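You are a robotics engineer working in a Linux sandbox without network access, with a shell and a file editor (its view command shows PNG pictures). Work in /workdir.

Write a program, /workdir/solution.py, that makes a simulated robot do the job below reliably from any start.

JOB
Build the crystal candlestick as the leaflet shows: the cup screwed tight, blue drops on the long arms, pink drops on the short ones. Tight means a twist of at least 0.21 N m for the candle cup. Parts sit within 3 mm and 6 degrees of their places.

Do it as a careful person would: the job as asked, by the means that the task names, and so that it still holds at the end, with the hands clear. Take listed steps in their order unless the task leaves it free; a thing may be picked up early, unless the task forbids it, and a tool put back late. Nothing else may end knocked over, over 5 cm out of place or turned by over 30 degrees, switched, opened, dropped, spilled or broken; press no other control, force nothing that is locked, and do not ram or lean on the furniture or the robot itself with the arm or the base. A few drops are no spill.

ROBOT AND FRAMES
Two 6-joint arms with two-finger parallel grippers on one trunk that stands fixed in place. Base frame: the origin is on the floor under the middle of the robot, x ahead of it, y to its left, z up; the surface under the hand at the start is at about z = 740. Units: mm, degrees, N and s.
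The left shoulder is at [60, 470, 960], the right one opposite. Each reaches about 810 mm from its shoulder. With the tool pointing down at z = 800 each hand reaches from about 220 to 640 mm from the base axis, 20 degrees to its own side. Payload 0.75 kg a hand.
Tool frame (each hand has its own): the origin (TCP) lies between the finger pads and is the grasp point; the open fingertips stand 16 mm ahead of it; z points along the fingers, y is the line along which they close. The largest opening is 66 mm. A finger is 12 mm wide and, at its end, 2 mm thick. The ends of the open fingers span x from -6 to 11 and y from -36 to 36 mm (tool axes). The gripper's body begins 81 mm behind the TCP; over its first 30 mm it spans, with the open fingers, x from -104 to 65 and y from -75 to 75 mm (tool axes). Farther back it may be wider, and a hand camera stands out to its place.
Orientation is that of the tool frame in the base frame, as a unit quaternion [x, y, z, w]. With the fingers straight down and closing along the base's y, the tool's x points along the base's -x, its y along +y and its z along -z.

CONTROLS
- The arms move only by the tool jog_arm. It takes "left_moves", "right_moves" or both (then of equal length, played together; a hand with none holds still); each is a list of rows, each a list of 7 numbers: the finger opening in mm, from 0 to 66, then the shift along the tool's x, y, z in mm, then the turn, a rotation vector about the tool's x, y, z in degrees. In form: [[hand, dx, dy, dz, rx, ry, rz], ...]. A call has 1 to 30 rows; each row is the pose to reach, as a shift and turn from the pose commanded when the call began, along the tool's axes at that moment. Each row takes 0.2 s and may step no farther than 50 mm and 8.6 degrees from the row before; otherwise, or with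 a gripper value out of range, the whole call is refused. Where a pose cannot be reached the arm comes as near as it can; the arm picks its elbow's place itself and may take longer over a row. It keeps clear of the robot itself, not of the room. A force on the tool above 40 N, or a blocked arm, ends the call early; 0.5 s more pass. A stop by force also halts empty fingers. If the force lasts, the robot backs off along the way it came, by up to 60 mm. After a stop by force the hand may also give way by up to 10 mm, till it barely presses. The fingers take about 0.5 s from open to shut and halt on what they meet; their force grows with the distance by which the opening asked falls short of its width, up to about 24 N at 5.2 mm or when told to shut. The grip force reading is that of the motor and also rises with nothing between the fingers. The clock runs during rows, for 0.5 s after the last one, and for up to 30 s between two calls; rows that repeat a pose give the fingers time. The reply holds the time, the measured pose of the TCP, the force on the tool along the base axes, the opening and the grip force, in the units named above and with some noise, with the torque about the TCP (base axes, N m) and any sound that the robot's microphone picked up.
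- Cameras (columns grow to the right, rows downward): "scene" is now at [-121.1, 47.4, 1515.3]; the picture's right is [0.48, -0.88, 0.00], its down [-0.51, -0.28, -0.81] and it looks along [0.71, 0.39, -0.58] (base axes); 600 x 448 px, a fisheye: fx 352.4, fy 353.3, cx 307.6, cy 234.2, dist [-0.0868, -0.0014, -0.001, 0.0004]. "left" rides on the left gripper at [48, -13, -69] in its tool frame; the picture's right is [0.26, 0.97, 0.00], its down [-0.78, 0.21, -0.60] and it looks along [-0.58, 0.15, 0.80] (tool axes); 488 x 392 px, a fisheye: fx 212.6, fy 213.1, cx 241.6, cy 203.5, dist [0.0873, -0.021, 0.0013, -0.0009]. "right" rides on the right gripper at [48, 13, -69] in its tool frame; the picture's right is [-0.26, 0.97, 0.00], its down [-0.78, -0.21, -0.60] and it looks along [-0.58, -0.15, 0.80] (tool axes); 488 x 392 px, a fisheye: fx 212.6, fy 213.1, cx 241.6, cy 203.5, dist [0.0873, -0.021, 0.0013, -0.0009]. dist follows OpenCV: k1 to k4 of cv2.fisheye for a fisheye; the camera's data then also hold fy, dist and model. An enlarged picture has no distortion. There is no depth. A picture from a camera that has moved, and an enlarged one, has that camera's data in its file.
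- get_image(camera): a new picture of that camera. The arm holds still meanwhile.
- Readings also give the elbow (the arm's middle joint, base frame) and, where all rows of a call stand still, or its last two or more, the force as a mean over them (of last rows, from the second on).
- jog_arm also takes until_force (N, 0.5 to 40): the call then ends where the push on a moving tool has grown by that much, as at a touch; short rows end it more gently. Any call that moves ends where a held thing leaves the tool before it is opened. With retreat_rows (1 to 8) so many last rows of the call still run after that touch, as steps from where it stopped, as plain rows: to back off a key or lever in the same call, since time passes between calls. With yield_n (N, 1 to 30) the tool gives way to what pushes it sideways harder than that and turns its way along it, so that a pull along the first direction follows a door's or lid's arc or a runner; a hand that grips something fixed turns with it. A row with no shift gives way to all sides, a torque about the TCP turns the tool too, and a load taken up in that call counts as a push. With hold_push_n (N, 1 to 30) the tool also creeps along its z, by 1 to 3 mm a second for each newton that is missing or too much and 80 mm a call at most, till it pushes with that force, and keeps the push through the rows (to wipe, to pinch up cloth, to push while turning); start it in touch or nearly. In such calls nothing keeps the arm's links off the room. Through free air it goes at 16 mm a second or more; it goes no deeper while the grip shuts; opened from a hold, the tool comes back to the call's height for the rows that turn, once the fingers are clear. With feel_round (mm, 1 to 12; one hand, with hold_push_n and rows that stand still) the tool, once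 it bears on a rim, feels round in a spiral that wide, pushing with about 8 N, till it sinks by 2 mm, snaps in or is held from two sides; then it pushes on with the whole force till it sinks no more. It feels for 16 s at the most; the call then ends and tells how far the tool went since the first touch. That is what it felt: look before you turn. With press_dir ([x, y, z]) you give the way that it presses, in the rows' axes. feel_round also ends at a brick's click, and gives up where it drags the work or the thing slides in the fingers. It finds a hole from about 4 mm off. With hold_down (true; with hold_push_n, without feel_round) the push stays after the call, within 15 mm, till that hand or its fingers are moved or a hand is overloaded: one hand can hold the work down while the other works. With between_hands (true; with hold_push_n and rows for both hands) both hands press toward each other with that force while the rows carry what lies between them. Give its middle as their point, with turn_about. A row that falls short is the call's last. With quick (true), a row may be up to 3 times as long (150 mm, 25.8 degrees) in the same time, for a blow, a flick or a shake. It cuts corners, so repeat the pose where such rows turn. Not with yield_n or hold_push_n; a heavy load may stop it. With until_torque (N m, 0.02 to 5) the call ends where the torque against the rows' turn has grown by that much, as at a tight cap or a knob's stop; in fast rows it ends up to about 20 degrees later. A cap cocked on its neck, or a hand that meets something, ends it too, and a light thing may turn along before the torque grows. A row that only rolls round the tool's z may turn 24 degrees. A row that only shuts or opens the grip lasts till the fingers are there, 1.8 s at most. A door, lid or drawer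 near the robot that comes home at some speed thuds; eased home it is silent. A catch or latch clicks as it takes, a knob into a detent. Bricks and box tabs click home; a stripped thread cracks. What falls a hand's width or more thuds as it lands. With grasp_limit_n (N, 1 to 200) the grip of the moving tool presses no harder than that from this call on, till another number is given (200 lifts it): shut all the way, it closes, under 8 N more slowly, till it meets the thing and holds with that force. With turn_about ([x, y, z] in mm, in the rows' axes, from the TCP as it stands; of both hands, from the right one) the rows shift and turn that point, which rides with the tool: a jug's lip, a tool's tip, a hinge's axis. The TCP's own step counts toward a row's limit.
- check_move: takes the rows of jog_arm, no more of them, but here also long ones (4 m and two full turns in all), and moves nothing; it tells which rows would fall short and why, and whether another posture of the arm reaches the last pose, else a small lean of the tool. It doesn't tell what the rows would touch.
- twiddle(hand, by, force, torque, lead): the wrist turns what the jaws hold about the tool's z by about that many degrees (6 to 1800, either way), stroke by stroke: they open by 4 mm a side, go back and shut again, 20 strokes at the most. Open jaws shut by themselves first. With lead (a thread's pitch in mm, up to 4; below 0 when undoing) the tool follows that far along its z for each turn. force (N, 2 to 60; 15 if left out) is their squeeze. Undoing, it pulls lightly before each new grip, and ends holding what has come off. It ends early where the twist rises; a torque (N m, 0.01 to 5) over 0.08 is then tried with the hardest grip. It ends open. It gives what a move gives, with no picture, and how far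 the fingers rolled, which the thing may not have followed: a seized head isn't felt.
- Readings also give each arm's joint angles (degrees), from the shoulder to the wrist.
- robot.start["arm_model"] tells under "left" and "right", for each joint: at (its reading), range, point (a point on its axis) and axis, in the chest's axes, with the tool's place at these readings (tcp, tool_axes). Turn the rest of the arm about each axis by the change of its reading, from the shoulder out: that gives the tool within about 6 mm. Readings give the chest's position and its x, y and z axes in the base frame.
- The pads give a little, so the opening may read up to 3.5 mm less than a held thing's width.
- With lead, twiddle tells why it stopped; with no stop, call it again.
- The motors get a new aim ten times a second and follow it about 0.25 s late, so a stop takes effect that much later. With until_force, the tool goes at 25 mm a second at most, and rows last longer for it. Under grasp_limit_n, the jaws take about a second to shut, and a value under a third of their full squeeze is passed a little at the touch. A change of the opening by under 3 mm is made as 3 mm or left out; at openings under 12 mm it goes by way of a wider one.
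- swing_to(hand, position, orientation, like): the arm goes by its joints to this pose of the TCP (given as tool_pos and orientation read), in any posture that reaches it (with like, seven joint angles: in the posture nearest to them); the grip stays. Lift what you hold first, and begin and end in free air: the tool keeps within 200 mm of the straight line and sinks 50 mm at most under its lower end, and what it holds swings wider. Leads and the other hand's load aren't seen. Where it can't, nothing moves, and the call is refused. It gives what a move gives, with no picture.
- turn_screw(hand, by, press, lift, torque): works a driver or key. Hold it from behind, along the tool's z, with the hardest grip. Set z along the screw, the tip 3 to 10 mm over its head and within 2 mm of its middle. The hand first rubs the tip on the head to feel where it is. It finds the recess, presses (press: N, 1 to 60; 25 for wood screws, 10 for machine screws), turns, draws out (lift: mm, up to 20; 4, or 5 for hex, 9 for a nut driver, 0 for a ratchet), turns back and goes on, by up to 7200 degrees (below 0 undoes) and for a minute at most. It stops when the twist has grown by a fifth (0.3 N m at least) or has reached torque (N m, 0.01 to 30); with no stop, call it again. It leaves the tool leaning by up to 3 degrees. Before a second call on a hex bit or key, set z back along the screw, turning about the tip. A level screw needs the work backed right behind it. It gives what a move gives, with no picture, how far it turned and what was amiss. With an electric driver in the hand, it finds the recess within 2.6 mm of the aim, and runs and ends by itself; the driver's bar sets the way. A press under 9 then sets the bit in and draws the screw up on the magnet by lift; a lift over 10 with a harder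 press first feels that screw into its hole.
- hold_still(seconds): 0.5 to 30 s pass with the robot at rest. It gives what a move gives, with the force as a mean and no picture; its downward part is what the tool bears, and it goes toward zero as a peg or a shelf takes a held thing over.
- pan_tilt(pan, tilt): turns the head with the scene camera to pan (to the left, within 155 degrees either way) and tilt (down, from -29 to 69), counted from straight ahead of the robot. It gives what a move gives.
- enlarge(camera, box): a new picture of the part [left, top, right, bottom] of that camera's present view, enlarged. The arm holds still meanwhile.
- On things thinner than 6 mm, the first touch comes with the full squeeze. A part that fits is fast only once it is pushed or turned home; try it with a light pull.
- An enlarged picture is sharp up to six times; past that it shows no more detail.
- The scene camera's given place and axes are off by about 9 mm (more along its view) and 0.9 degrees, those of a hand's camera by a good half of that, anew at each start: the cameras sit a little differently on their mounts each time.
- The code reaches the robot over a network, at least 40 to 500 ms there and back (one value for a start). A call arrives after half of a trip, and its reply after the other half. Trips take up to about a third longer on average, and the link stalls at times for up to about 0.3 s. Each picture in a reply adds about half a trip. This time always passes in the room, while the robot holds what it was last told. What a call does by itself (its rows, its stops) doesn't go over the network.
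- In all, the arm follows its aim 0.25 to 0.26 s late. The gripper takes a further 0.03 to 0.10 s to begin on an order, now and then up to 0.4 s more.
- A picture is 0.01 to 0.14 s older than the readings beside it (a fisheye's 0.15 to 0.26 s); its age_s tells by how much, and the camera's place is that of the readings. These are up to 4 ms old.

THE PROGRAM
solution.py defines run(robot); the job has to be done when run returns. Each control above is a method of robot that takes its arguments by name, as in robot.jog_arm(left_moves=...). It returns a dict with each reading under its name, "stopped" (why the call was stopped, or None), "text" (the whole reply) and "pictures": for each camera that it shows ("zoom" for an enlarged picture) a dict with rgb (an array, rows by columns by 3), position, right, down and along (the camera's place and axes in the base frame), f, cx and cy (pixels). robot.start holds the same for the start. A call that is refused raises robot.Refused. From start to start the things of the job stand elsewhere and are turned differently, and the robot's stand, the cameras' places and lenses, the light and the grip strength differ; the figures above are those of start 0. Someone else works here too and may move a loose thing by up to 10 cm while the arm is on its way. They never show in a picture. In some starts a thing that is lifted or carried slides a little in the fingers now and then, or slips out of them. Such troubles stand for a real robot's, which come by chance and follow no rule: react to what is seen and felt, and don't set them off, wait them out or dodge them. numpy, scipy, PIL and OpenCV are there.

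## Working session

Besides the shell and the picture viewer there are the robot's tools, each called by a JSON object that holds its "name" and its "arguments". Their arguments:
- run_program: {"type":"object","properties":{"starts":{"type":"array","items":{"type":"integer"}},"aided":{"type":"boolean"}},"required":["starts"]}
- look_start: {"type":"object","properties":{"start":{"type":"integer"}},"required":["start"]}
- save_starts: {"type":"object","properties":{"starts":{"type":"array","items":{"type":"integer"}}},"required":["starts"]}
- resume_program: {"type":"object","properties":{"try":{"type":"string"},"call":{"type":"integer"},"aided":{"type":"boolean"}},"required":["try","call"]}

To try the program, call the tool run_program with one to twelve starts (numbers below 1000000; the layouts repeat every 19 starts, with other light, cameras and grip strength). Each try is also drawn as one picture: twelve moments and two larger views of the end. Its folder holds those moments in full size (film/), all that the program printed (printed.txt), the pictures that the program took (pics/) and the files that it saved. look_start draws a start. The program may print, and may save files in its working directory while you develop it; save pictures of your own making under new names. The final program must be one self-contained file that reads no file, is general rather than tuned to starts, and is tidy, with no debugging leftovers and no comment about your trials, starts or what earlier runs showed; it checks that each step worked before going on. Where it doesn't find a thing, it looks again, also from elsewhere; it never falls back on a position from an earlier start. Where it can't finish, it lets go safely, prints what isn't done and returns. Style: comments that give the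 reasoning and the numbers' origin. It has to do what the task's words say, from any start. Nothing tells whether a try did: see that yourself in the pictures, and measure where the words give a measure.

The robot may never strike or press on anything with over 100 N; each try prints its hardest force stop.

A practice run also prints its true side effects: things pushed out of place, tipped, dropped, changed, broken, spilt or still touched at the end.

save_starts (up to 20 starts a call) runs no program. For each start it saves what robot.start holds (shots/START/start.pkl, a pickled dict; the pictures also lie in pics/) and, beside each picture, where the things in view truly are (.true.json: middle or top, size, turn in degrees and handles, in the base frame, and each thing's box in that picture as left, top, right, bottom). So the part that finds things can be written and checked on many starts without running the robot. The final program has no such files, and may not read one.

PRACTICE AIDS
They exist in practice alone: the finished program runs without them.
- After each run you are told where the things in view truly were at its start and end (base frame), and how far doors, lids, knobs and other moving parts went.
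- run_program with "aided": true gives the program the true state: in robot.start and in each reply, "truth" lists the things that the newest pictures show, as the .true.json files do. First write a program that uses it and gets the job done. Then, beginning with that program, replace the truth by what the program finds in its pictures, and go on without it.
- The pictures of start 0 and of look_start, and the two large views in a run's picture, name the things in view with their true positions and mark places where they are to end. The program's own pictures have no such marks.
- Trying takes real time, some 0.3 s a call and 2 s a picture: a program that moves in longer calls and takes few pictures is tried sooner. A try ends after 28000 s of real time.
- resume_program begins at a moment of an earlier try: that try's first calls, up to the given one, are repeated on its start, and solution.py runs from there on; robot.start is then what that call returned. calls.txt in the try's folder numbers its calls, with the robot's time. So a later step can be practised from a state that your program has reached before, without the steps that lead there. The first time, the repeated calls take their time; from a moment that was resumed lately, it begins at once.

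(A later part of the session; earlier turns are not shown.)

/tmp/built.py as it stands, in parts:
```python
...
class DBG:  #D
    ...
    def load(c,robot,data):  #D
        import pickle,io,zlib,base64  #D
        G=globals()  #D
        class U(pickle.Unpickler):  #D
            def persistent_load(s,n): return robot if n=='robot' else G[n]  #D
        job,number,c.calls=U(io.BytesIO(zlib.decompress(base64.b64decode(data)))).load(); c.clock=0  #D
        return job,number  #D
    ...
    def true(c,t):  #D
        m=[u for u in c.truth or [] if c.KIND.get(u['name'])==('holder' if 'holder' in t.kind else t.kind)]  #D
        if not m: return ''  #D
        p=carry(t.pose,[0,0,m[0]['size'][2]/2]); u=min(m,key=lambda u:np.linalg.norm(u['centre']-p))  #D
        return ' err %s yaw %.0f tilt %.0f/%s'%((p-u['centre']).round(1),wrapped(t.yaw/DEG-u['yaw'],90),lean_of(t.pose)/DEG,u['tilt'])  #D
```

View /workdir/runs/049_start101/film.png

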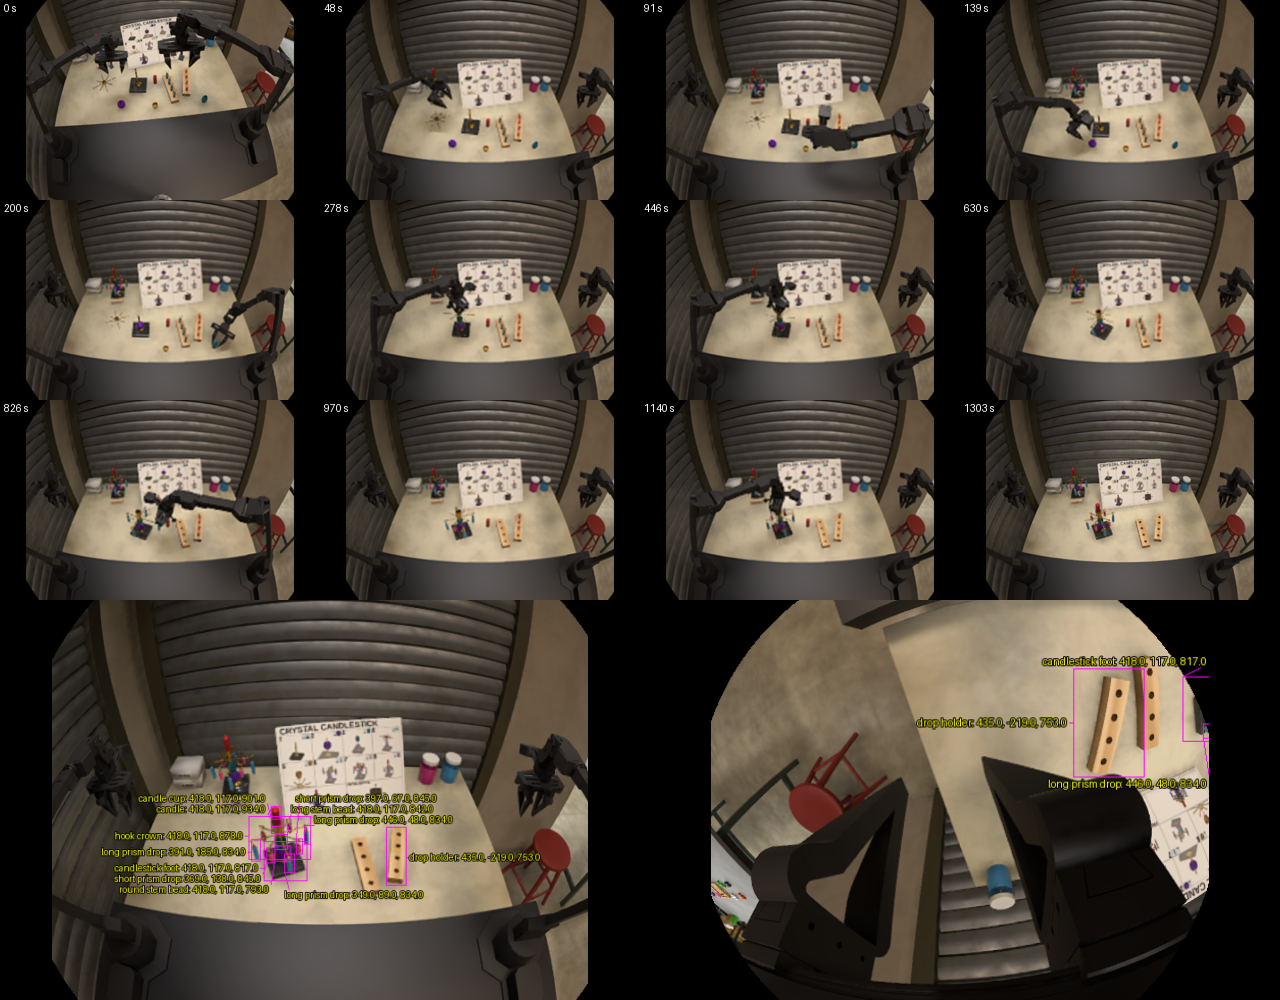

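```bash
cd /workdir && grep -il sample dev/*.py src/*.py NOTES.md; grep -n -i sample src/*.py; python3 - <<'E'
import json,glob
for f in sorted(glob.glob('shots/*/pics/*scene*.true.json'))[:20]:
    t=json.load(open(f))
    print(f,[ (u['name'],u['centre'],u['size'],u['yaw']) for u in t['things'] if 'ampl' in u['name'] or 'finished' in u['name']], set(t)-{'time_s','things'})
print({u['name'] for u in t['things']})
E
cat src/h_bench.py
```

```text
dev/final_039.py
dev/final_044.py
dev/final_047.py
dev/final_049.py
dev/t2.py
dev/t3.py
src/c_see.py
src/e_survey.py
src/c_see.py:35:def sample(image, pixels):
src/c_see.py:155:            slopes = [(sample(self.picture.slope(colour, blur), moved[:, colours == colour])
src/c_see.py:193:        shade = sum(sample(self.picture.rgb, line + k * sideways) for k in (-1, 0, 1)) / 3
src/c_see.py:197:            own[chosen] = sample(self.picture.mask(colour), line[chosen])
src/c_see.py:213:        return sum(sample(self.picture.mask(colour), inner[self.colours == colour]).max(1).sum()
src/e_survey.py:30:        inside, outside = np.log(sample(picture.rgb, picture.project(rings)).max(2) + 0.02)
src/e_survey.py:80:        seen = sample(cv2.blur(image.astype(np.float32), (3, 3)), pixels)
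src/e_survey.py:93:        """Whether it could stand there. The sample at the back of the table has the same parts."""
shots/0/pics/000_scene.true.json [] set()
shots/1/pics/000_scene.true.json [] set()
shots/10/pics/000_scene.true.json [] set()
shots/11/pics/000_scene.true.json [] set()
shots/12/pics/000_scene.true.json [] set()
shots/13/pics/000_scene.true.json [] set()
shots/14/pics/000_scene.true.json [] set()
shots/15/pics/000_scene.true.json [] set()
shots/16/pics/000_scene.true.json [] set()
shots/17/pics/000_scene.true.json [] set()
shots/18/pics/000_scene.true.json [] set()
shots/2/pics/000_scene.true.json [] set()
shots/3/pics/000_scene.true.json [] set()
shots/4/pics/000_scene.true.json [('sample sign', [650.0, 268.0, 757.0], [90.0, 20.0, 35.0], -84.0)] set()
shots/5/pics/000_scene.true.json [] set()
shots/6/pics/000_scene.true.json [] set()
shots/7/pics/000_scene.true.json [] set()
shots/8/pics/000_scene.true.json [] set()
shots/9/pics/000_scene.true.json [] set()
{'candle', 'candle cup', 'long prism drop', 'drop holder', 'round stem bead', 'long stem bead', 'candlestick foot', 'hook crown', 'short prism drop'}
# ---------------------------------------------------------------- taking and setting down

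# Doubt (mm, degrees) about a part that was left alone for a while, and about one just let go.
LEFT_ALONE, LET_GO = spread([3, 3, 0], [0, 0, 2]), STANDING + spread([2, 2, 0], [0, 0, 3])
SETTLED = LET_GO + spread([0, 0, 0.5], 0)   # and about one that has come to rest after a fall
# Doubt about a part in the fingers, in the tool's axes: the pads fix y, but not x and z.
IN_FINGERS, SLID = spread([1, 0.4, 1], [1, 2, 1]), spread([4, 0.5, 4], [2, 8, 2])
ASKEW = spread([8, 8, 1], [8, 8, 10])       # and about a drop that was brushed in its hole
FOOT_MASS = 0.5                             # kg
SEARCH_SPOTS = block((290, 520), (0, 230, -230), [TABLE])


class Bench:
    """Both hands and the head camera at the table: finds parts, takes them and sets them down."""

    def __init__(self, robot):
        self.robot, self.world, self.table, self.site = robot, World(), None, None
        self.head = HeadCamera(self.world.errors, robot.start['pictures']['scene'])
        self.hands = [Hand(robot, self.world, side) for side in SIDES]
        self.world.arms, self.last_taken = dict(zip(SIDES, self.hands)), None

    def part(self, kind):
        return self.world.all(kind)[0]

    def loose(self):
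        """All that should be on the table by itself; an empty holder is of no more concern."""
        return [thing for thing in self.world.things if not thing.parent and thing.marks()[0]]

    def overview(self):
        for hand in self.hands:
            hand.park()
        return Survey(self.world, panorama(self.robot, self.head))

    def find_all(self):
        """Finds all parts from the head, then learns the arms' errors by looking at them."""
        self.robot.pan_tilt(pan=0, tilt=45)
        self.head.given = camera_pose(self.robot.get_image(camera='scene')['pictures']['scene'])
        for hand in self.hands:
            hand.swing(hand.joints_to(hand.parking()))
            hand.parked = True
        survey = self.overview()
        for thing in self.loose():
            survey.find(thing)
        survey.map_table()
        for thing in self.loose():
            if not survey.in_front(thing, thing.place):
                thing.put(NOWHERE, STANDING)
        for hand in self.hands:
            self.calibrate(hand)
        for thing in self.loose():
            if thing.missing:
                self.search(thing, survey)
        # By now it is better known where the head camera is.
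        self.table = survey.map_table()

    def calibrate(self, hand):
        """Looks at the parts from very different postures, which brings out the arm's errors."""
        known = [thing for thing in self.loose() if not thing.missing]
        own = self.part('crown' if hand.name == 'left' else 'blue holder')
        spots = [thing.place for thing in (own, self.part('foot')) if thing in known]
        views = ([tool for spot in spots for tool in viewpoints(hand, spot + 40 * Z, 190)]
                 or viewpoints(hand, SEARCH_SPOTS[0], 260))
        finger_fits = 0
        for tool in varied(hand, views, 5):
            self.reach(hand, tool)
            if finger_fits < 2:
                finger_fits += hand.look_at_fingers()
            seen = [thing for thing in known if hand.sees(thing.place + 20 * Z)]
            seen.sort(key=lambda thing: np.linalg.norm(thing.place - hand.eye[:3, 3])
                      - 2 * RADIUS[thing.kind])
            for thing in seen[:3]:
                hand.look(thing)
        if not finger_fits:
            raise Setback(f'the {hand.name} camera does not make out its fingers')
        DBG.say('zeros', self.world.errors.x[hand.zeros] / DEG, 'camera', self.world.errors.x[hand.camera] / spread(1, 1))  #D

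    def look_again(self):
        """Finds anew whatever the head camera no longer sees where it was."""
        survey = self.overview()
        gone = []
        for thing in self.loose():
            thing.loosen(LEFT_ALONE)
            if thing.missing or not self.world.fit(survey.picture, thing):
                gone.append(thing)
        lost = [thing for thing in gone if not survey.find(thing)]
        # Only from close by can it be told whether a part has fallen over.
        for thing in self.loose():
            if thing in lost or (thing.kind in LEANS and thing in gone + [self.last_taken]):
                self.search(thing, survey)

    def search(self, thing, survey):
        """With the hands' cameras: where it was, where the head sees its colour, then all over."""
        DBG.step('search', thing.kind)  #D
        spots = [thing.place] * (not thing.missing) + list(survey.sightings(thing, 2))
        distance = 300 if thing.kind == 'foot' else 220     # well over its stem, wherever that is
        for spot in spots + list(SEARCH_SPOTS):
            hand = self.nearer_hand(spot)
            tools = viewpoints(hand, spot, distance, 2)
            # The second view is left to chance, so that a repeated search sees something new.
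            for tool in [*tools[:1], *self.world.random.permutation(tools[1:])[:1]]:
                self.reach(hand, tool)
                seen = (not thing.missing and hand.sees(thing.place) and hand.look(thing)
                        or Survey(self.world, hand.picture(spot[None], 170)).find(thing, True))
                examine = self.find_bore if thing.kind == 'round bead' else self.examine
                if seen and (thing.kind not in LEANS or examine(thing)):
                    return
        thing.put(NOWHERE, STANDING)

    def close_looks(self, thing, count):
        """Yields a hand at each of so many places close to the thing."""
        hand = self.nearer_hand(thing.middle)
        for tool in varied(hand, viewpoints(hand, thing.middle, 110, count), count):
            self.reach(hand, tool)
            yield hand

    def examine(self, thing):
        """Tells from close by whether the thing stands or how it lies."""
        for number, hand in enumerate(self.close_looks(thing, 2)):
            if number:
                hand.look(thing)
            elif not Survey(self.world, hand.picture(thing.middle[None], 70)).find(thing, True):
                return False
        thing.put(thing.pose, SETTLED)
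        DBG.say('   examined', thing.kind, 'lean', lean_of(thing.pose) / DEG, 'toward', heading(thing.pose[:, 2]) / DEG, DBG.true(thing))  #D
        return True

    def find_bore(self, bead):
        """The like for the round bead. Its outline changes little as it rolls, so each way in
        which it can rest is rated in five pictures, by its outline and by its bore."""
        ways = np.radians([(0, 0), *itertools.product(LEANS[bead.kind], range(0, 360, 10))])
        merits = np.zeros(len(ways))

        def resting(way):
            return tumbled(bead.kind, np.r_[bead.middle[:2], TABLE], *way)

        for hand in self.close_looks(bead, 5):
            bead.loosen(spread(3, 0))
            picture = hand.picture_of(bead)
            for k, way in enumerate(ways if self.world.fit(picture, bead) else []):
                merit, pose = self.world.best_fit(picture, bead, [resting(way)], spread(2, 2), 0.3)
                merits[k] += merit and merit + bore_contrast(picture, pose)
            DBG.say('   bore', ways[merits.argmax()] / DEG, (merits.max() - merits[(abs(wrapped(ways - ways[merits.argmax()], np.pi)) > 21 * DEG).any(1)].max()).round(2))  #D
        bead.put(resting(ways[merits.argmax()]), SETTLED)
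        DBG.say('   examined', bead.kind, DBG.true(bead))  #D
        return merits.any()

    def nearer_hand(self, place):
        return min(self.hands, key=lambda hand: level_distance(place, SHOULDER[hand.name]))

    def reach(self, hand, tool):
        """Only one hand is ever over the table."""
        for other in self.hands:
            if other is not hand:
                other.park()
        hand.travel(tool)

    def sight(self, hand, thing):
        """Makes sure that the thing is still about where it is thought to be."""
        if hand.look(thing):
            return
        thing.root.loosen(2 * LEFT_ALONE)
        if hand.look(thing):
            return
        if isinstance(thing.parent, Holder):
            # A drop that has been brushed may stand turned and askew in its hole.
            picture = hand.picture_of(thing, margin=20)
            poses = turned(thing.base[:3, 3], 20)[:9]
            _, own = self.world.best_fit(picture, thing, poses, ASKEW)
            if own is not None:
                thing.put(own, 2 * IN_HOLE, thing.parent)
                if self.world.fit(picture, thing):
                    return
        raise Setback(f'the {thing.name} is not where it was')

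    def confirm(self, hand, thing):
        """Makes sure that a part just let go has stayed, if need be by looks from elsewhere."""
        if hand.sees(thing.place) and hand.look(thing):
            return
        thing.loosen(spread(2, 3))
        for tool in viewpoints(hand, carry(thing.pose, HULLS[thing.kind].centre), 150)[::3]:
            self.reach(hand, tool)
            if hand.look(thing):
                return
        thing.put(NOWHERE, STANDING)
        raise Setback(f'the {thing.name} has not stayed where it was put')

    def take(self, hand, thing, grip, cramped=0):
        """Closes in on the thing with a look at each stage, and grips it."""
        DBG.step('take', thing.kind, hand.name, 'tilt', lean_of(frame(axes=-grip[:3, :3])) / DEG)  #D
        hand.grip, self.last_taken = opening_for(thing.kind, grip, cramped), thing
        self.reach(hand, backed(thing.pose @ grip, 100 if thing.kind == 'foot' else 75))
        thing.loosen(LEFT_ALONE)
        for distance in (30, 0):
            self.sight(hand, thing)
            if min(hand.room(thing.pose @ grip, self.world.obstacles([thing]), hand.grip)) < 0:
                raise Setback(f'the {thing.name} has to be taken in another way')
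            hand.move(backed(thing.pose @ grip, distance))
        hand.look(thing)
        hand.settle(thing.pose @ grip, 0.7 if thing.lies else 1.5)
        hand.fingers(0)
        DBG.say('   width', hand.opening)  #D
        hand.width, hand.seat = width_at(thing.kind, grip), (thing.base, thing.parent)
        if not hand.grips(hand.width):
            raise Setback(f'the fingers shut to {hand.opening:.0f} mm on the {thing.name}')
        # The pads have pushed it to their middle and set its axis parallel to them.
        own = inverse(hand.tool) @ thing.pose
        own[:3, :3] = turn(own[1, 2] * np.cross(Y, own[:3, 2])) @ own[:3, :3]
        own[1, 3] -= carry(own, HEIGHT[thing.kind] / 2 * Z if by_ends(grip) else thing.pivot)[1]
        thing.put(own, IN_FINGERS, hand)
        hand.held, hand.payload = thing, FOOT_MASS * (thing.kind == 'foot')

    def check_hold(self, hand):
        """Looks how the part sits in the fingers now; it may have slid or swung on the pads."""
        thing = hand.held
        thing.loosen(IN_FINGERS / 2)
        if hand.look(thing, least=0.6):
            return
        picture, before = hand.picture_of(thing, margin=25), thing.own
        pads, down = frame(GRIPS[thing.kind][1] * Z), -hand.tool[2, :3] * [1, 0, 1]
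        poses = [nudged(pads, np.r_[slide * down, swing * DEG * Y]) @ inverse(pads) @ before
                 for swing in range(-45, 46, 15) for slide in (0, 10)]
        # A bead's outline changes little as it swings, so a wide swing needs a clearly better fit.
        _, own = self.world.best_fit(picture, thing, poses, SLID, handicap=lambda own: (
            np.linalg.norm(between(before, own)[3:]) / 3))
        if own is None:
            raise Setback(f'the {thing.name} is not seen in the fingers')
        thing.put(own, SLID / 2, hand)
        self.world.fit(picture, thing)

    def choose_goal(self, hand, goals, rise):
        """The easiest of these poses for the part as it sits in the fingers now."""
        thing = hand.held
        cost, goal = best_setting(hand, thing.kind, inverse(thing.own), goals, rise, least=BAREST)
        if np.isinf(cost):
            raise Setback(f'the {thing.name} has to be taken anew')
        return goal

    def let_go(self, hand, pose, doubt, parent=None):
        """Opens the fingers; the part is then expected in this pose."""
        thing, hand.held, hand.payload = hand.held, None, 0.0
        opening = opening_for(thing.kind, inverse(thing.own))
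        thing.put(pose, doubt, parent)
        hand.fingers(opening)

    def fetch(self, thing, goals, rise):
        """Takes the thing so that it can be set into one of the goals; None if no grip serves."""
        if thing.missing:
            raise Setback(f'the {thing.name} is nowhere to be seen')
        for cramped in range(3):
            way = best_way(self.hands, thing, goals, rise, cramped)
            if way:
                hand, grip = way
                self.take(hand, thing, grip, cramped)
                hand.move(shifted(hand.tool, (15 if thing.kind == 'foot' else 30) * Z), learn=False)
                return hand
        return None

    def set_down(self, hand, goals, holder=None):
        """Onto the table or into a holder. The heavy foot is kept just over the table."""
        thing = hand.held
        DBG.step('set down', thing.kind)  #D
        goal = self.choose_goal(hand, goals, 30)

        def tool(height):
            return shifted(goal, height * Z) @ inverse(thing.own)

        if thing.kind != 'foot':
            self.reach(hand, tool(35))
        elif level_distance(thing.place, goal[:3, 3]) > 5:
            hand.move(tool(15), learn=False)
        self.check_hold(hand)
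        self.choose_goal(hand, [goal], 15)
        if holder:
            hand.settle(tool(25))
        hand.move(tool(5), 0.3, learn=False)
        hand.payload = 0.0
        hand.move(tool(-2), 0.15, learn=False)
        if holder:
            self.let_go(hand, inverse(holder.pose) @ goal, 2 * IN_HOLE, holder)
        else:
            self.let_go(hand, shifted(goal, (thing.place - goal[:3, 3]) * [1, 1, 0]), LET_GO)
        hand.move(backed(hand.tool, 100 if thing.kind == 'foot' else 60))
        self.confirm(hand, thing)

    def resting_places(self, thing):
        """Yields (goals, holder): free holes for a drop, else free places on the table. What can't
        be stood up as it lies or is held is laid down so that it can be."""
        places = spare_places(self.world, self.table, thing, self.site)
        if thing.kind in DROP_HEIGHT:
            holder = self.part(thing.kind + ' holder')
            for hole in HOLES * (not holder.missing):
                place = carry(holder.pose, hole[:3, 3])
                if all(level_distance(drop.place, place) > 20 for drop in holder.marks()[1]):
                    yield turned(place, 180, holder.yaw), holder
        else:
            for place in places:
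                yield turned(place), None
        if thing.kind in LEANS and (thing.hand or thing.lies and self.fetch(thing, [], 0)):
            for choosy, place in itertools.product((True, False), places):
                if goals := laid_out(self.hands, thing, place, choosy):
                    yield goals, None

    def set_aside(self, *things):
        """Takes the first of these that allows it to the best resting place that a grip allows."""
        for thing in things:
            if not (thing.hand or any(ways_to_take(self.hands, thing, 2))):
                continue
            for goals, holder in self.resting_places(thing):
                hand = thing.hand or self.fetch(thing, goals, 35)
                if hand and np.isfinite(best_setting(hand, thing.kind, inverse(thing.own), goals,
                                                     35, least=CRAMPED)[0]):
                    return self.set_down(hand, goals, holder)
            if thing.hand:
                break
        raise Setback(f'there is no way to set the {things[0].name} aside')

    def make_way(self, thing):
        """Moves the thing to where it can be taken better, or else a part that hems it in."""
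        in_way = []
        for other in self.loose():
            if other is not thing and other.kind in ELBOW_ROOM:
                stood, other.base = other.base, NOWHERE
                in_way += [other] * any(ways_to_take(self.hands, thing, 1))
                other.base = stood
        self.set_aside(thing, *in_way)

    def withdraw(self, hand):
        """Out of whatever it was at: straight up with a part, straight back without."""
        thing, foot = hand.held, self.part('foot')
        hand.fingers(hand.grip)
        if hand.held is foot:
            self.set_down(hand, [on_table(foot.pose)])
        elif hand.held:
            outward = carry(thing.pose, thing.pivot) - foot.place
            away = np.hypot(*outward[:2])
            if away < ARM_LENGTH.get(thing.kind, 0) + 5 and abs(outward[2] - CROWN_SEAT) < 15:
                # Its ring may be on a hook: over the end post and off it.
                hand.move(shifted(hand.tool, (CROWN_SEAT + 4 - outward[2]) * Z), 0.12, learn=False)
                hand.move(shifted(hand.tool, 30 * level(heading(outward))), 0.12, learn=False)
            rise = max(30, (away < 30) * (TABLE + STEM_TOP + 40 - thing.place[2]))
            hand.move(shifted(hand.tool, rise * Z), 0.3, learn=False)
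        elif not hand.parked:
            hand.fingers(min(OPEN, max(hand.grip, hand.opening + 14)))
            if min(hand.room(hand.tool, self.world.obstacles())) < 30:
                hand.move(backed(hand.tool, 50), 0.3, learn=False)

    def recover(self, anyhow=False):
        """After a setback: hands clear, all parts found again, and nothing held.

        As the last resort a part is put down anyhow, on whatever lies beneath it.
        """
        for hand in self.hands:
            if anyhow and hand.held:
                hand.feel_down()
                self.let_go(hand, NOWHERE, STANDING)
            self.withdraw(hand)
        while self.world.unconfirmed:
            thing = self.world.unconfirmed.pop()
            with suppress(Setback):
                self.confirm(self.nearer_hand(thing.place), thing)
        self.look_again()
        for hand in self.hands:
            if hand.held:
                self.set_aside(hand.held)
                self.look_again()
```

```bash
cd /workdir && cat src/d_world.py; cat dev/x_blind.py; cat resume.py
```

```text
# ---------------------------------------------------------------- what is known

# Doubt about a part (mm, degrees) that stands on the table, beyond that about x, y and yaw.
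STANDING = spread([0, 0, 0.1], [0.15, 0.15, 0])
IN_HOLE = spread([0.7, 0.7, 0.3], [1, 1, 2])
# The share by which a part's size in a picture misleads about its distance: facets, soft edges.
SIZE_DOUBT = {'round bead': 0.03, 'long bead': 0.035, 'blue': 0.01, 'pink': 0.01, 'cup': 0.015,
              'candle': 0.01}
# What the arm's model leaves unexplained; it is new after some 15 degrees of joint travel.
LOCAL_ERROR, LOCAL_SPAN = spread(0.5, 0.2), 15 * DEG
NOWHERE = frame([0, 0, -1000])     # where a part is kept while it can't be found


class Filter:
    """Errors of all poses in one vector, with their covariance."""

    def __init__(self):
        self.x, self.cov = np.zeros(0), np.zeros((0, 0))

    def add(self, doubt):
        slot = slice(len(self.x), len(self.x) + len(doubt))
        self.x, self.cov = np.pad(self.x, (0, len(doubt))), np.pad(self.cov, (0, len(doubt)))
        self.fade(slot, 0, doubt)
        return slot

    def fade(self, slot, kept, doubt):
        """Keeps a share of these errors and adds new doubt to them."""
        self.x[slot] *= kept
        self.cov[slot] *= kept
        self.cov[:, slot] *= kept
        self.cov[slot, slot] += np.diag(np.square(doubt))

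    def rates(self, slot, block_of_rates):
        """A 6 by n matrix: the twist about the origin for each unit of error."""
        rates = np.zeros((6, len(self.x)))
        rates[:, slot] = block_of_rates
        return rates


class Thing:
    """A part. Its parent is the hand that holds it, the part that it rests on, or None.

    Its error is a twist along the parent's axes about the point where it is gripped, since that
    is where it would swing in the fingers or on a hook.
    """

    def __init__(self, errors, kind, pose=NOWHERE, doubt=STANDING, parent=None):
        self.errors, self.kind, self.slot = errors, kind, errors.add(doubt)
        self.base, self.parent = pose, parent
        self.name = kind + ' drop' * (kind in DROP_HEIGHT)
        self.pivot = GRIPS[kind][0] * Z if kind in GRIPS else np.zeros(3)

    def put(self, pose, doubt, parent=None):
        """Starts afresh from this pose, given in the parent's frame if there is one."""
        self.errors.fade(self.slot, 0, doubt)
        self.base, self.parent = pose, parent

    def loosen(self, doubt):
        self.errors.fade(self.slot, 1, doubt)

    @property
    def root(self):
        return self.parent.root if isinstance(self.parent, Thing) else self

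    @property
    def built_in(self):
        return self.root is not self and self.root.kind == 'foot'

    @property
    def missing(self):
        return self.root.base is NOWHERE

    @property
    def lies(self):
        return not self.parent and lean_of(self.pose) > 20 * DEG

    @property
    def hand(self):
        return self.root.parent

    @property
    def own(self):
        return nudged(self.base @ frame(self.pivot), self.errors.x[self.slot]) @ frame(-self.pivot)

    @property
    def pose(self):
        return self.parent.pose @ self.own if self.parent else self.own

    @property
    def place(self):
        return self.pose[:3, 3]

    @property
    def middle(self):
        return carry(self.pose, HEIGHT[self.kind] / 2 * Z)

    @property
    def yaw(self):
        return heading(self.pose[:, 0])

    def rates(self):
        pivot = carry(self.pose, self.pivot)
        if not self.parent:
            return self.errors.rates(self.slot, lever(pivot))
        return (self.parent.rates()
                + self.errors.rates(self.slot, lever(pivot, self.parent.pose[:3, :3])))

    def solids(self):
        pose = self.pose
        return [(piece, pose) for piece in SHAPES[self.kind]]

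    def marks(self):
        """The solids by which it is known in a picture, and the things that they belong to."""
        return self.solids(), [self]


class Holder(Thing):
    """Its wood is too like the table, so it is known by the prisms that stick out of it."""

    def __init__(self, errors, colour):
        super().__init__(errors, colour + ' holder')
        self.drops = [Thing(errors, colour, hole, IN_HOLE, self) for hole in HOLES]

    def marks(self):
        drops = [drop for drop in self.drops if drop.parent is self]
        return [(PRISMS[drop.kind], drop.pose) for drop in drops], drops


class HeadCamera:
    """The scene camera; the manual has it off by 9 mm, more along its view, and by 0.9 degrees."""

    def __init__(self, errors, data):
        self.errors, self.name, self.lens, self.white = errors, 'scene', data, None
        self.slot, self.given = errors.add(spread([7, 7, 14], 0.8)), camera_pose(data)

    @property
    def eye(self):
        return self.given @ nudged(np.eye(4), self.errors.x[self.slot])

    def eye_rates(self):
        eye = self.eye
        return self.errors.rates(self.slot, lever(eye[:3, 3], eye[:3, :3]))


class ArmModel:
    """Where an arm's tool and camera truly are for the joint angles q that it reads.

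    The errors: each joint's zero and its bending under weight, the shoulder's pose, the camera's
    mount, and a small rest that changes from place to place.
    """

    def __init__(self, errors, side, start):
        self.errors, self.name, self.lens = errors, side, start['pictures'][side]
        self.white, self.payload, self.opening = None, 0.0, start[side + '_grip_width']
        self.q = self.seen_at = joints_for(side, self.pose_in(start))
        self.mount = inverse(self.pose_in(start)) @ camera_pose(self.lens)
        # The manual has the tool off by some millimetres but 2 to 6 degrees: mostly at the wrist.
        self.zeros = errors.add(np.array([0.7, 0.7, 0.7, 2.5, 2.5, 2.5]) * DEG)
        self.bending = errors.add(np.array([0, 0.06, 0.12, 0.6, 0.6, 0.6]) * DEG)
        self.shoulder = errors.add(spread(5, 0.5))
        self.local = errors.add(LOCAL_ERROR)
        self.camera = errors.add(spread([4, 4, 8], 0.5))      # most along its view

    def pose_in(self, reply):
        return frame(reply[self.name + '_tool_pos'],
                     Rotation.from_quat(reply[self.name + '_orientation']).as_matrix())

    def age(self):
        """Before a picture: forgets the local error as far as the arm has moved since the last."""
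        kept = np.exp(-0.5 * np.sum((self.q - self.seen_at) ** 2) / LOCAL_SPAN ** 2)
        kept = min(kept, 0.98)
        self.errors.fade(self.local, kept, LOCAL_ERROR * np.sqrt(1 - kept ** 2))
        self.seen_at = self.q

    def chain(self, q):
        """Like forward, but with the errors known so far, and with the joints' loads."""
        x, shoulder = self.errors.x, frame(SHOULDER[self.name])
        load = gravity_load(*forward(self.name, q), self.payload)
        tool, points, axes = forward(self.name, q + x[self.zeros] + x[self.bending] * load)
        moved = nudged(shoulder, x[self.shoulder]) @ inverse(shoulder)
        tool = nudged(moved @ tool, x[self.local])
        return tool, carry(moved, points), axes @ moved[:3, :3].T, load

    def tool_at(self, q):
        return self.chain(q)[0]

    def joints_to(self, tool):
        """The readings at which the tool truly has this pose; just out of range if it's too far."""
        asked = tool
        for _ in range(4):
            q = joints_for(self.name, asked)
            asked = nudged(asked, between(self.tool_at(q), tool))
        return joints_for(self.name, asked, JOINT_LOW[2] - ELBOW_BEND - 1e-6)

    @property
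    def tool(self):
        return self.tool_at(self.q)

    pose = tool     # the frame of what it holds

    @property
    def eye(self):
        return self.tool @ self.mount @ nudged(np.eye(4), self.errors.x[self.camera])

    def rates(self):
        tool, points, axes, load = self.chain(self.q)
        joints = np.c_[np.cross(points, axes), axes].T
        rates = self.errors.rates(self.zeros, joints)
        rates[:, self.bending] = joints * load
        rates[:, self.shoulder], rates[:, self.local] = lever(points[0]), lever(tool[:3, 3])
        return rates

    def eye_rates(self):
        eye = self.eye
        return self.rates() + self.errors.rates(self.camera, lever(eye[:3, 3], eye[:3, :3]))


class Fingertips:
    """A hand's own fingertips as something to fit, which tells where its camera sits."""

    kind = 'fingers'

    def __init__(self, hand):
        self.hand, self.rates = hand, hand.rates

    @property
    def pose(self):
        return self.hand.tool

    def marks(self):
        return finger_solids(self.hand.tool, self.hand.opening)[::2], []


class World:
    """The parts and the cameras, and the fit that corrects them by a picture."""

    def __init__(self):
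        self.errors, self.arms = Filter(), {}
        self.things = [Thing(self.errors, kind) for kind in GRIPS if kind not in DROP_HEIGHT]
        for colour in DROP_HEIGHT:
            holder = Holder(self.errors, colour)
            self.things += [holder] + holder.drops
        self.random, self.unconfirmed = np.random.default_rng(0), []
        # Where the open table ends along each column of GRID, and points on what stands behind.
        self.back, self.clutter = GRID[-1, :, 0], np.zeros((0, 3))

    def all(self, kind):
        return [thing for thing in self.things if thing.kind == kind]

    def obstacles(self, skip=()):
        return np.vstack([self.clutter] + [carry(thing.pose, SURFACES[thing.kind])
                                           for thing in self.things
                                           if not (thing in skip or thing.hand or thing.missing)])

    def outline(self, picture, thing, pivot, extra):
        """The thing's outline as now expected, nudged by a further twist about the pivot."""
        view = inverse(picture.camera.eye)
        centre = carry(view @ thing.pose, pivot)
        moved = nudged(frame(centre), extra) @ frame(-centre) @ view
        marks, owners = thing.marks()
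        others = [solid for other in self.things if not (other in owners or other.missing)
                  for solid in other.solids()]
        others, keep = others + [(PLATFORM, np.eye(4))], None
        if thing.kind == 'fingers':
            # Only the foremost 30 mm of a finger are as straight as its model.
            def keep(points):
                return abs(carry(inverse(view @ thing.pose), points)[:, 2] - 1) < 17
        else:
            others += [solid for arm in self.arms.values()
                       for solid in finger_solids(arm.tool, arm.opening)]
        return Outline(picture, [(piece, moved @ pose) for piece, pose in marks],
                       [(piece, view @ pose) for piece, pose in others], centre, keep)

    def fit(self, picture, thing, least=0.5):
        """Corrects everything by the thing's outline and returns the fit's merit, up to 1; or
        changes nothing and returns 0 if less than that share of the outline is found.

        This is an iterated Kalman update. What the picture tells is the twist of the thing against
        the camera; a little of it is put down to the picture alone (extra).
        """
        errors, camera = self.errors, picture.camera
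        before, extra = errors.x.copy(), np.zeros(6)
        pivot = np.zeros(3) if thing.kind == 'fingers' else HULLS[thing.kind].centre
        found = 0.0
        for stage in ('search', 'settle', 3, 2.5):
            outline = self.outline(picture, thing, pivot, extra)
            if len(outline) < 20:
                found = 0.0
                break
            eye, centre = camera.eye, carry(thing.pose, pivot)
            rates = np.linalg.solve(lever(centre, eye[:3, :3]), thing.rates() - camera.eye_rates())
            ray = np.r_[carry(inverse(eye), centre), 0, 0, 0]
            pixel = ray[2] / picture.focal / RADIUS.get(thing.kind, 20)
            size_doubt = np.hypot(SIZE_DOUBT.get(thing.kind, 0.003), pixel)
            own_doubt = (np.diag(spread(0.05 + 0.0003 * ray[2], 0.15) ** 2)
                         + np.outer(ray, ray) * size_doubt ** 2)
            doubt = rates @ errors.cov @ rates.T + own_doubt
            now = rates @ (errors.x - before) + extra
            if stage == 'search':
                twist = outline.search(doubt, self.random)
            elif stage == 'settle':
                twist = outline.settle(now, doubt, self.random)
            else:
                offset, contrast = outline.edges(stage)
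                miss = offset
                for _ in range(5):
                    # Neighbouring points err alike, so a whole outline counts as 40 at most.
                    weight = (np.clip(contrast / 0.15, 0, 1) ** 2 * min(1, 40 / len(outline))
                              / (outline.blur * (1 + (miss / 2.5 / outline.blur) ** 2)) ** 2)
                    told = outline.across.T * weight @ outline.across
                    twist = np.linalg.solve(np.linalg.inv(doubt) + told,
                                            outline.across.T @ (weight * offset) + told @ now)
                    miss = offset - outline.across @ (twist - now)
                found = np.average((abs(miss) < 2 * outline.blur) & (contrast > 0.04),
                                   weights=1 / outline.blur)
            pull = np.linalg.solve(doubt, twist)
            errors.x, extra = before + errors.cov @ rates.T @ pull, own_doubt @ pull
        share = outline.colour_share() if found else 0.0
        # Deep shade takes the colour away; a clear outline makes up for that. A twist of over six
        # standard deviations is some other thing's.
        good = found >= least and share >= min(0.5, 1.1 - found) and pull @ twist < 40
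        DBG.fit(picture, thing, outline, found, good, locals())  #D
        if not good:
            errors.x = before
            return 0.0
        gain = errors.cov @ rates.T
        errors.cov = errors.cov - gain @ np.linalg.solve(np.eye(6) + told @ doubt, told) @ gain.T
        errors.cov = (errors.cov + errors.cov.T) / 2
        return found * share

    def best_fit(self, picture, thing, poses, doubt, least=0.5, moved=None, handicap=None):
        """Tries the thing, or the one to be moved with it, in each pose: (merit, best found)."""
        errors, moved, best = self.errors, moved or thing, (0.0, None)
        saved = errors.x.copy(), errors.cov.copy(), moved.base
        for pose in poses:
            moved.put(pose, doubt, moved.parent)
            merit = self.fit(picture, thing, least) - (handicap(moved.own) if handicap else 0)
            if merit > best[0]:
                best = merit, moved.own
            errors.x, errors.cov, moved.base = saved[0].copy(), saved[1].copy(), saved[2]
        return best

    def colour_share(self, picture, thing):
        """How well the picture bears out that the thing is there; a half if it would be hidden."""
        outline = self.outline(picture, thing, np.zeros(3), np.zeros(6))
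        return outline.colour_share() if len(outline) >= 12 else 0.5


# dev only: every part is forgotten and has to be found by the hands, without the head's hints
class Blind:
    def sightings(s,*a): return []
def run(robot):
    J=Job(DBG.start(robot)); DBG.quiet=2
    J.attempt(*J.open_steps()[0]); DBG.step('FOUND missing:',[t.kind for t in J.loose() if t.missing])
    for t in J.loose():
        stood=t.pose; t.put(NOWHERE,STANDING); n=DBG.calls
        J.attempt('search',partial(J.search,t,Blind()))
        DBG.step('BLIND',t.kind,'MISSING' if t.missing else 'off %.1f lean %.0f'%(np.linalg.norm(t.place-stood[:3,3]),lean_of(t.pose)/DEG),'calls',DBG.calls-n,stood[:2,3])
        if t.missing or t.lies: t.put(stood,LET_GO)
    DBG.final(J)
# resume.py RUN CALL [body.py] : solution.py that loads a checkpoint; body gets `job`, `robot`, `number`
import sys,glob,zlib,base64,build,textwrap
d=glob.glob('/workdir/runs/%s*'%sys.argv[1])[0]
data=base64.b64encode(zlib.compress(open('%s/ck%s.pkl'%(d,sys.argv[2]),'rb').read())).decode()
body=open(sys.argv[3]).read() if len(sys.argv)>3 else 'job.build()\n'
open('/workdir/solution.py','w').write(build.text()+'\ndef run(robot):\n    robot=DBG.start(robot); job,number=DBG.load(robot,%r)\n'%data+textwrap.indent(body,'    '))
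print(d.split('/')[-1])
```

```bash
cd /workdir && cat src/f_hand.py | sed -n 225,345p; grep -n "def viewpoints" -A32 src/g_plan.py; grep -n "def varied" -A16 src/g_plan.py; cat dev/lib.py | head -40; grep -n "class Picture" -A45 src/c_see.py
```

```text
        opening = self.opening if opening is None else opening
        elbow, wrist = forward(self.name, joints_for(self.name, tool))[1][2:4]
        along = np.clip((points - elbow) @ (wrist - elbow) / FOREARM ** 2, 0, 1)
        forearm = np.linalg.norm(points - elbow - np.outer(along, wrist - elbow), axis=1)
        near = carry(inverse(tool), points)
        near = near[np.linalg.norm(near + 60 * Z, axis=1) < 240]
        bulk = [(piece, np.eye(4)) for piece in HAND_BODY]
        if cargo:
            bulk.append((HULLS[cargo[0]], cargo[1]))
        gaps = []
        for solids in (finger_solids(np.eye(4), opening), bulk):
            corners = np.vstack([carry(tool @ pose, piece.corners) for piece, pose in solids])
            gaps.append(min([corners[:, 2].min() - TABLE, PLATFORM.distance(corners).min()]
                            + [piece.distance(carry(inverse(pose), near)).min(initial=60)
                               for piece, pose in solids]))
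        return gaps[0], min(gaps[1], forearm.min(initial=500) - FOREARM_RADIUS)

    def route(self, goal):
        """Corners in joint space of a free path to these readings: direct, else over the top."""
        points = self.world.obstacles()
        cargo = (self.held.kind, self.held.own) if self.held else None
        error = self.tool @ inverse(forward(self.name, self.q)[0])

        def gap(q):
            tool = error @ forward(self.name, q)[0]
            return min(self.room(tool, points, self.grip or None, cargo)), tool[:3, 3]

        def free(first, second, margin):
            """The margin has to be kept all along, but toward the ends it narrows to theirs."""
            share, length = 0.0, abs(second - first) @ JOINT_SWEEP + 1
            while share < 1:
                room, place = gap(first + share * (second - first))
                needed = min(margin, *(min(0.8 * least, least) - 1 + np.linalg.norm(place - end) / 5
                                       for least, end in ends))
                if room < needed:
                    return False
                share += (room - needed + max(needed / 2, 4)) / length
            return True

        def raised(q, shift):
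            pose = shifted(forward(self.name, q)[0], shift)
            return np.clip(joints_for(self.name, pose), JOINT_LOW, JOINT_HIGH)

        start = self.wanted
        ends = gap(start), gap(goal)
        for margin in (30, 15):
            if free(start, goal, margin):
                return [goal]
            for attempt in range(40):
                shifts = ((attempt % 5 + 1) * 35 * Z
                          + (attempt > 4) * self.world.random.normal(0, 35, (2, 3)))
                up, over = raised(start, shifts[0]), raised(goal, shifts[1])
                for path in ([over, goal], [up, goal], [up, over, goal]):
                    legs = list(zip([start] + path, path))
                    if all(free(*leg, margin) for leg in legs[::-1]):
                        return path
        raise Setback(f'no free way for the {self.name} arm')

    def travel(self, tool):
        """To this true pose by a free path."""
        if self.adrift:
            self.swing(self.q)
        # The arm trails its aim and would cut the corners, so it comes to rest at each.
        self.follow([[corner] for corner in self.route(self.readings_for(tool))],
                    0.7 if self.held else 1.0)

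    def park(self):
        """Out to its own side, where it neither hides the table nor hinders the other arm."""
        if not self.parked:
            self.travel(self.parking())
            self.parked = True

    def parking(self):
        return frame([330, -500 * MIRROR[self.name], 1050], tool_axes(0, 0))

    def picture(self, points, margin=0.0, widest=150):
        if self.white is None:
            plain = self.robot.get_image(camera=self.name)['pictures'][self.name]
            self.white = table_colour(plain['rgb'])
        self.age()
        return Picture(self, enlarge(self.robot, self, points, margin, widest), self.white)

    def sees(self, point):
        """Whether the point lies within 45 degrees of the camera's axis and near enough to tell."""
        ahead = carry(inverse(self.eye), point)
        return np.hypot(ahead[0], ahead[1]) < ahead[2] and np.linalg.norm(ahead) < 450

    def look(self, thing, part=None, least=0.5):
        """Takes a picture of the thing, or of some points of it, and fits it."""
        return self.world.fit(self.picture_of(thing, part), thing, least)

    def picture_of(self, thing, part=None, margin=5.0):
        """The picture leaves the more margin, the less sure the thing's place is."""
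        points = (np.vstack([carry(pose, piece.corners) for piece, pose in thing.marks()[0]])
                  if part is None else carry(thing.pose, part))
        rates = np.linalg.solve(lever(points.mean(0)), thing.rates() - self.eye_rates())[:3]
        doubt = np.sqrt(np.trace(rates @ self.errors.cov @ rates.T) / 2)
        return self.picture(points, margin + 2.5 * doubt)

    def look_at_fingers(self):
        """With the empty fingers half shut, so that both tips fit into one sharp picture."""
        self.fingers(24.0)
        picture = self.picture(carry(self.tool, block((-10, 10), (-22, 22), (-12, 16))), 12)
        self.grip = OPEN
        return self.fit_fingers(picture)

    def fit_fingers(self, picture):
        """From a wrong distance one finger alone may fit, so several are tried; all rests on this
        fit, so it only counts if three quarters of the outline are found."""
        errors, along = self.errors, self.camera.start + 2
        x, cov = errors.x, errors.cov
        fits = [(0.75, x, cov)]
        for sigmas in range(-3, 4):
            errors.x, errors.cov = x.copy(), cov
            errors.x[along] += sigmas * np.sqrt(cov[along, along])
            merit = self.world.fit(picture, Fingertips(self)) - 0.02 * abs(sigmas)
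            fits.append((merit, errors.x, errors.cov))
        _, errors.x, errors.cov = max(fits, key=lambda fit: fit[0])
        return errors.x is not x


170:def viewpoints(hand, point, distance, count=1):
171-    """Easy tool poses that point at this point from that far, well clear of everything. Where
172-    there are fewer than count, as beside the platform, those from farther off are added."""
173-    points, outward, free = hand.world.obstacles(), heading(point - SHOULDER[hand.name]), []
174-    for away in range(distance, distance + 110, 35):
175-        tools = [backed(frame(point, tool_axes(outward + yaw * DEG, tilt * DEG)), away)
176-                 for tilt in (20, 0, 40) for yaw in (0, -30, 30, -60, 60)]
177-        free += [tool for tool in tools if pose_cost(hand, [tool], points, OPEN, (35, 40, 7)) < 4]
178-        if len(free) >= count:
179-            break
180-    return free
181-
182-
183-def varied(hand, tools, count):
184-    """Yields so many of these tool poses, each as unlike the earlier ones in posture as can be."""
185-    joints = np.array([joints_for(hand.name, tool) * [2, 2, 2, 1, 1, 0.7] for tool in tools])
186-    apart = np.full(len(tools), 10.0)
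187-    for _ in range(min(count, len(tools))):
188-        pick = int(apart.argmax())
189-        apart = np.minimum(apart, np.linalg.norm(joints - joints[pick], axis=1))
190-        yield tools[pick]
191-
192-
193-def turned(place, step=15, first=0.0):
194-    """Upright poses at this place, one for every so many degrees."""
195-    return [upright(place, first + angle * DEG) for angle in range(0, 360, step)]
196-
197-
198-def laid_out(hands, thing, place, choosy):
199-    """Its poses on its side at this place: all, or the few from which it is best taken aslant."""
200-    kind, under, points = thing.kind, underside(thing), hands[0].world.obstacles([thing])
201-    poses = [tumbled(kind, place, 90 * DEG, yaw * DEG, under) for yaw in range(0, 360, 20)]
202-    if not choosy:
183:def varied(hand, tools, count):
184-    """Yields so many of these tool poses, each as unlike the earlier ones in posture as can be."""
185-    joints = np.array([joints_for(hand.name, tool) * [2, 2, 2, 1, 1, 0.7] for tool in tools])
186-    apart = np.full(len(tools), 10.0)
187-    for _ in range(min(count, len(tools))):
188-        pick = int(apart.argmax())
189-        apart = np.minimum(apart, np.linalg.norm(joints - joints[pick], axis=1))
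190-        yield tools[pick]
191-
192-
193-def turned(place, step=15, first=0.0):
194-    """Upright poses at this place, one for every so many degrees."""
195-    return [upright(place, first + angle * DEG) for angle in range(0, 360, step)]
196-
197-
198-def laid_out(hands, thing, place, choosy):
199-    """Its poses on its side at this place: all, or the few from which it is best taken aslant."""
import sys,pickle,json,time
sys.path.insert(0,'/workdir')
import build
open('/tmp/built.py','w').write(build.text())
exec(compile(build.text(),'/tmp/built.py','exec'))
np.set_printoptions(suppress=True,linewidth=170,precision=2)
def show(ims,cols=4,size=330,f='/tmp/a.png'):
    ims=[cv2.resize(i,(size,int(size*i.shape[0]/i.shape[1])),interpolation=cv2.INTER_AREA) for i in ims]
    h=max(i.shape[0] for i in ims); ims=[np.pad(i,((0,h-i.shape[0]),(0,0),(0,0))) for i in ims]
    while len(ims)%cols: ims.append(ims[0]*0)
    cv2.imwrite(f,np.vstack([np.hstack(ims[i:i+cols]) for i in range(0,len(ims),cols)]))
KIND={'candlestick foot':'foot','round stem bead':'round bead','long stem bead':'long bead','hook crown':'crown','candle':'candle','long prism drop':'blue','short prism drop':'pink','candle cup':'cup','drop holder':'holder'}
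def true_things(n):
    d=json.load(open('/workdir/shots/%d/pics/000_scene.true.json'%n)); d=d if isinstance(d,list) else d['things']
    return [(KIND[t['name']],upright([t['centre'][0],t['centre'][1],t['foot_top_z'][0]],(t['yaw']+(90 if t['name']=='drop holder' else 0))*DEG)) for t in d if t['name'] in KIND]
import zlib,base64,glob
class Fake:
    class Refused(Exception): pass
def ck(run,call):
    d=glob.glob('/workdir/runs/%s*'%run)[0]
    job,number=DBG.load(Fake(),base64.b64encode(zlib.compress(open('%s/ck%s.pkl'%(d,call),'rb').read())))
    return job
def pk(run,name): return pickle.load(open(glob.glob('/workdir/runs/%s*'%run)[0]+'/%s.pkl'%name,'rb'))
41:class Picture:
42-    """An enlarged picture, scaled so that the lit table is about 1 in all three colours."""
43-
44-    def __init__(self, camera, data, white):
45-        self.camera = camera
46-        self.focal, self.middle = data['f'], np.array([data['cx'], data['cy']])
47-        rgb = (data['rgb'] / white).astype(np.float32)
48-        self.rgb = rgb / max(float(np.percentile(rgb[::4, ::4, 1], 85)), 20.0)
49-        self.size = np.array(rgb.shape[1::-1])
50-        self.hsv = cv2.cvtColor(cv2.GaussianBlur(self.rgb, (0, 0), 0.8) + 0.02, cv2.COLOR_RGB2HSV)
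51-        self.cache = {}
52-
53-    def project(self, points):
54-        """Pixels of points given in the camera's axes."""
55-        return self.middle + self.focal * points[..., :2] / np.maximum(points[..., 2:], 1.0)
56-
57-    def inside(self, pixels, border=4):
58-        return ((pixels >= border) & (pixels < self.size - border)).all(-1)
59-
60-    def mask(self, colour):
61-        """From 0 to 1, how much each pixel has this colour."""
62-        if colour not in self.cache:
63-            hue, saturation, value = cv2.split(self.hsv)
64-            if colour in COLOURS:
65-                middle, width, full = COLOURS[colour]
66-                mask = (np.clip((width - abs(wrapped(hue - middle, 360))) / 8, 0, 1)
67-                        * np.clip(2 * saturation / full - 1, 0, 1))
68-            else:     # the foot and the fingers are dark and grey
69-                mask = np.clip((0.62 - value) / 0.25, 0, 1) * np.clip(3 - 5 * saturation, 0, 1)
70-            self.cache[colour] = mask.astype(np.float32)
71-        return self.cache[colour]
72-
73-    def slope(self, colour, blur):
74-        """The blurred mask's gradient, of length 1 at a clean edge."""
75-        if (colour, blur) not in self.cache:
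76-            soft = cv2.GaussianBlur(self.mask(colour), (0, 0), blur)
77-            self.cache[colour, blur] = cv2.merge(
78-                [cv2.Sobel(soft, -1, dx, 1 - dx, scale=np.hypot(blur, 0.8) * 2.5 / 8)
79-                 for dx in (1, 0)])
80-        return self.cache[colour, blur]
81-
82-
83-class Outline:
84-    """Points along the visible outline of some solids, all given in the camera's axes."""
85-
86-    def __init__(self, picture, solids, others, pivot, keep=None):
```

```bash
cd /workdir && sed -n 1,40p src/c_see.py && python3 - <<'E'
import cv2,json,numpy as np
for n in (4,0,2,6,9,13):
    im=cv2.imread(f'shots/{n}/pics/000_scene.png'); c=json.load(open(f'shots/{n}/pics/000_scene.json'))
    hsv=cv2.cvtColor(im,cv2.COLOR_BGR2HSV); m=((abs(hsv[...,0].astype(int)-137)<10)&(hsv[...,1]>130)&(hsv[...,2]>35)).astype(np.uint8)
    k,lab,st,ce=cv2.connectedComponentsWithStats(m)
    K=np.array([[c['f'],0,c['cx']],[0,c['fy'],c['cy']],[0,0,1]])
    for i in range(1,k):
        if st[i,4]>25:
            u=cv2.fisheye.undistortPoints(ce[i].reshape(1,1,2),K,np.array(c['dist']))[0,0]
            d=u[0]*np.array(c['right'])+u[1]*np.array(c['down'])+np.array(c['along']); p=np.array(c['position'])
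            print(n,st[i,4],(p+d*(793-p[2])/d[2]).round())
E
```

```text
# ---------------------------------------------------------------- pictures

# Hue, half its range (degrees) and the saturation from which a colour counts fully, once the
# picture is divided by the table's colour. The beads' facets are nearly grey at a grazing angle.
COLOURS = {'gold': (40, 24, 0.5), 'purple': (280, 36, 0.14), 'teal': (190, 24, 0.12),
           'blue': (205, 28, 0.35), 'pink': (344, 22, 0.42), 'red': (2, 17, 0.33)}


def table_colour(rgb):
    """The commonest colour among the brighter pixels, which is the table's."""
    pixels = cv2.resize(rgb, (80, 80), interpolation=cv2.INTER_AREA).reshape(-1, 3) + 1.0
    pixels = pixels[pixels[:, 1] >= np.percentile(pixels[:, 1], 50)]
    tint = pixels / pixels[:, 1:2]
    centre = np.median(tint, axis=0)
    for width in (0.1, 0.05, 0.03):
        weight = np.exp(-0.5 * ((tint - centre) ** 2).sum(1) / width ** 2) + 1e-12
        centre = weight @ tint / weight.sum()
    return centre


def camera_pose(data):
    axes = np.array([data['right'], data['down'], data['along']], float).T
    return frame(data['position'], Rotation.from_matrix(axes).as_matrix())


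def fisheye_pixels(data, points):
    """Where points given in the camera's axes lie in its plain picture."""
    off_axis = np.hypot(points[:, 0], points[:, 1]) + 1e-9
    angle = np.arctan2(off_axis, points[:, 2])
    bent = angle * np.polyval(np.r_[data['dist'][::-1], 1], angle ** 2)
    return ([data['cx'], data['cy']]
            + points[:, :2] * (bent / off_axis)[:, None] * [data['f'], data['fy']])


def sample(image, pixels):
    pixels = np.asarray(pixels, np.float32)
    return cv2.remap(image, pixels[..., 0], pixels[..., 1], cv2.INTER_LINEAR,
                     borderMode=cv2.BORDER_REPLICATE)


4 188 [297. 139. 793.]
0 82 [612.  84. 793.]
2 73 [688. 422. 793.]
2 51 [200. 245. 793.]
6 195 [302. 153. 793.]
9 49 [843. 269. 793.]
9 190 [346.  46. 793.]
13 152 [315. 229. 793.]
```

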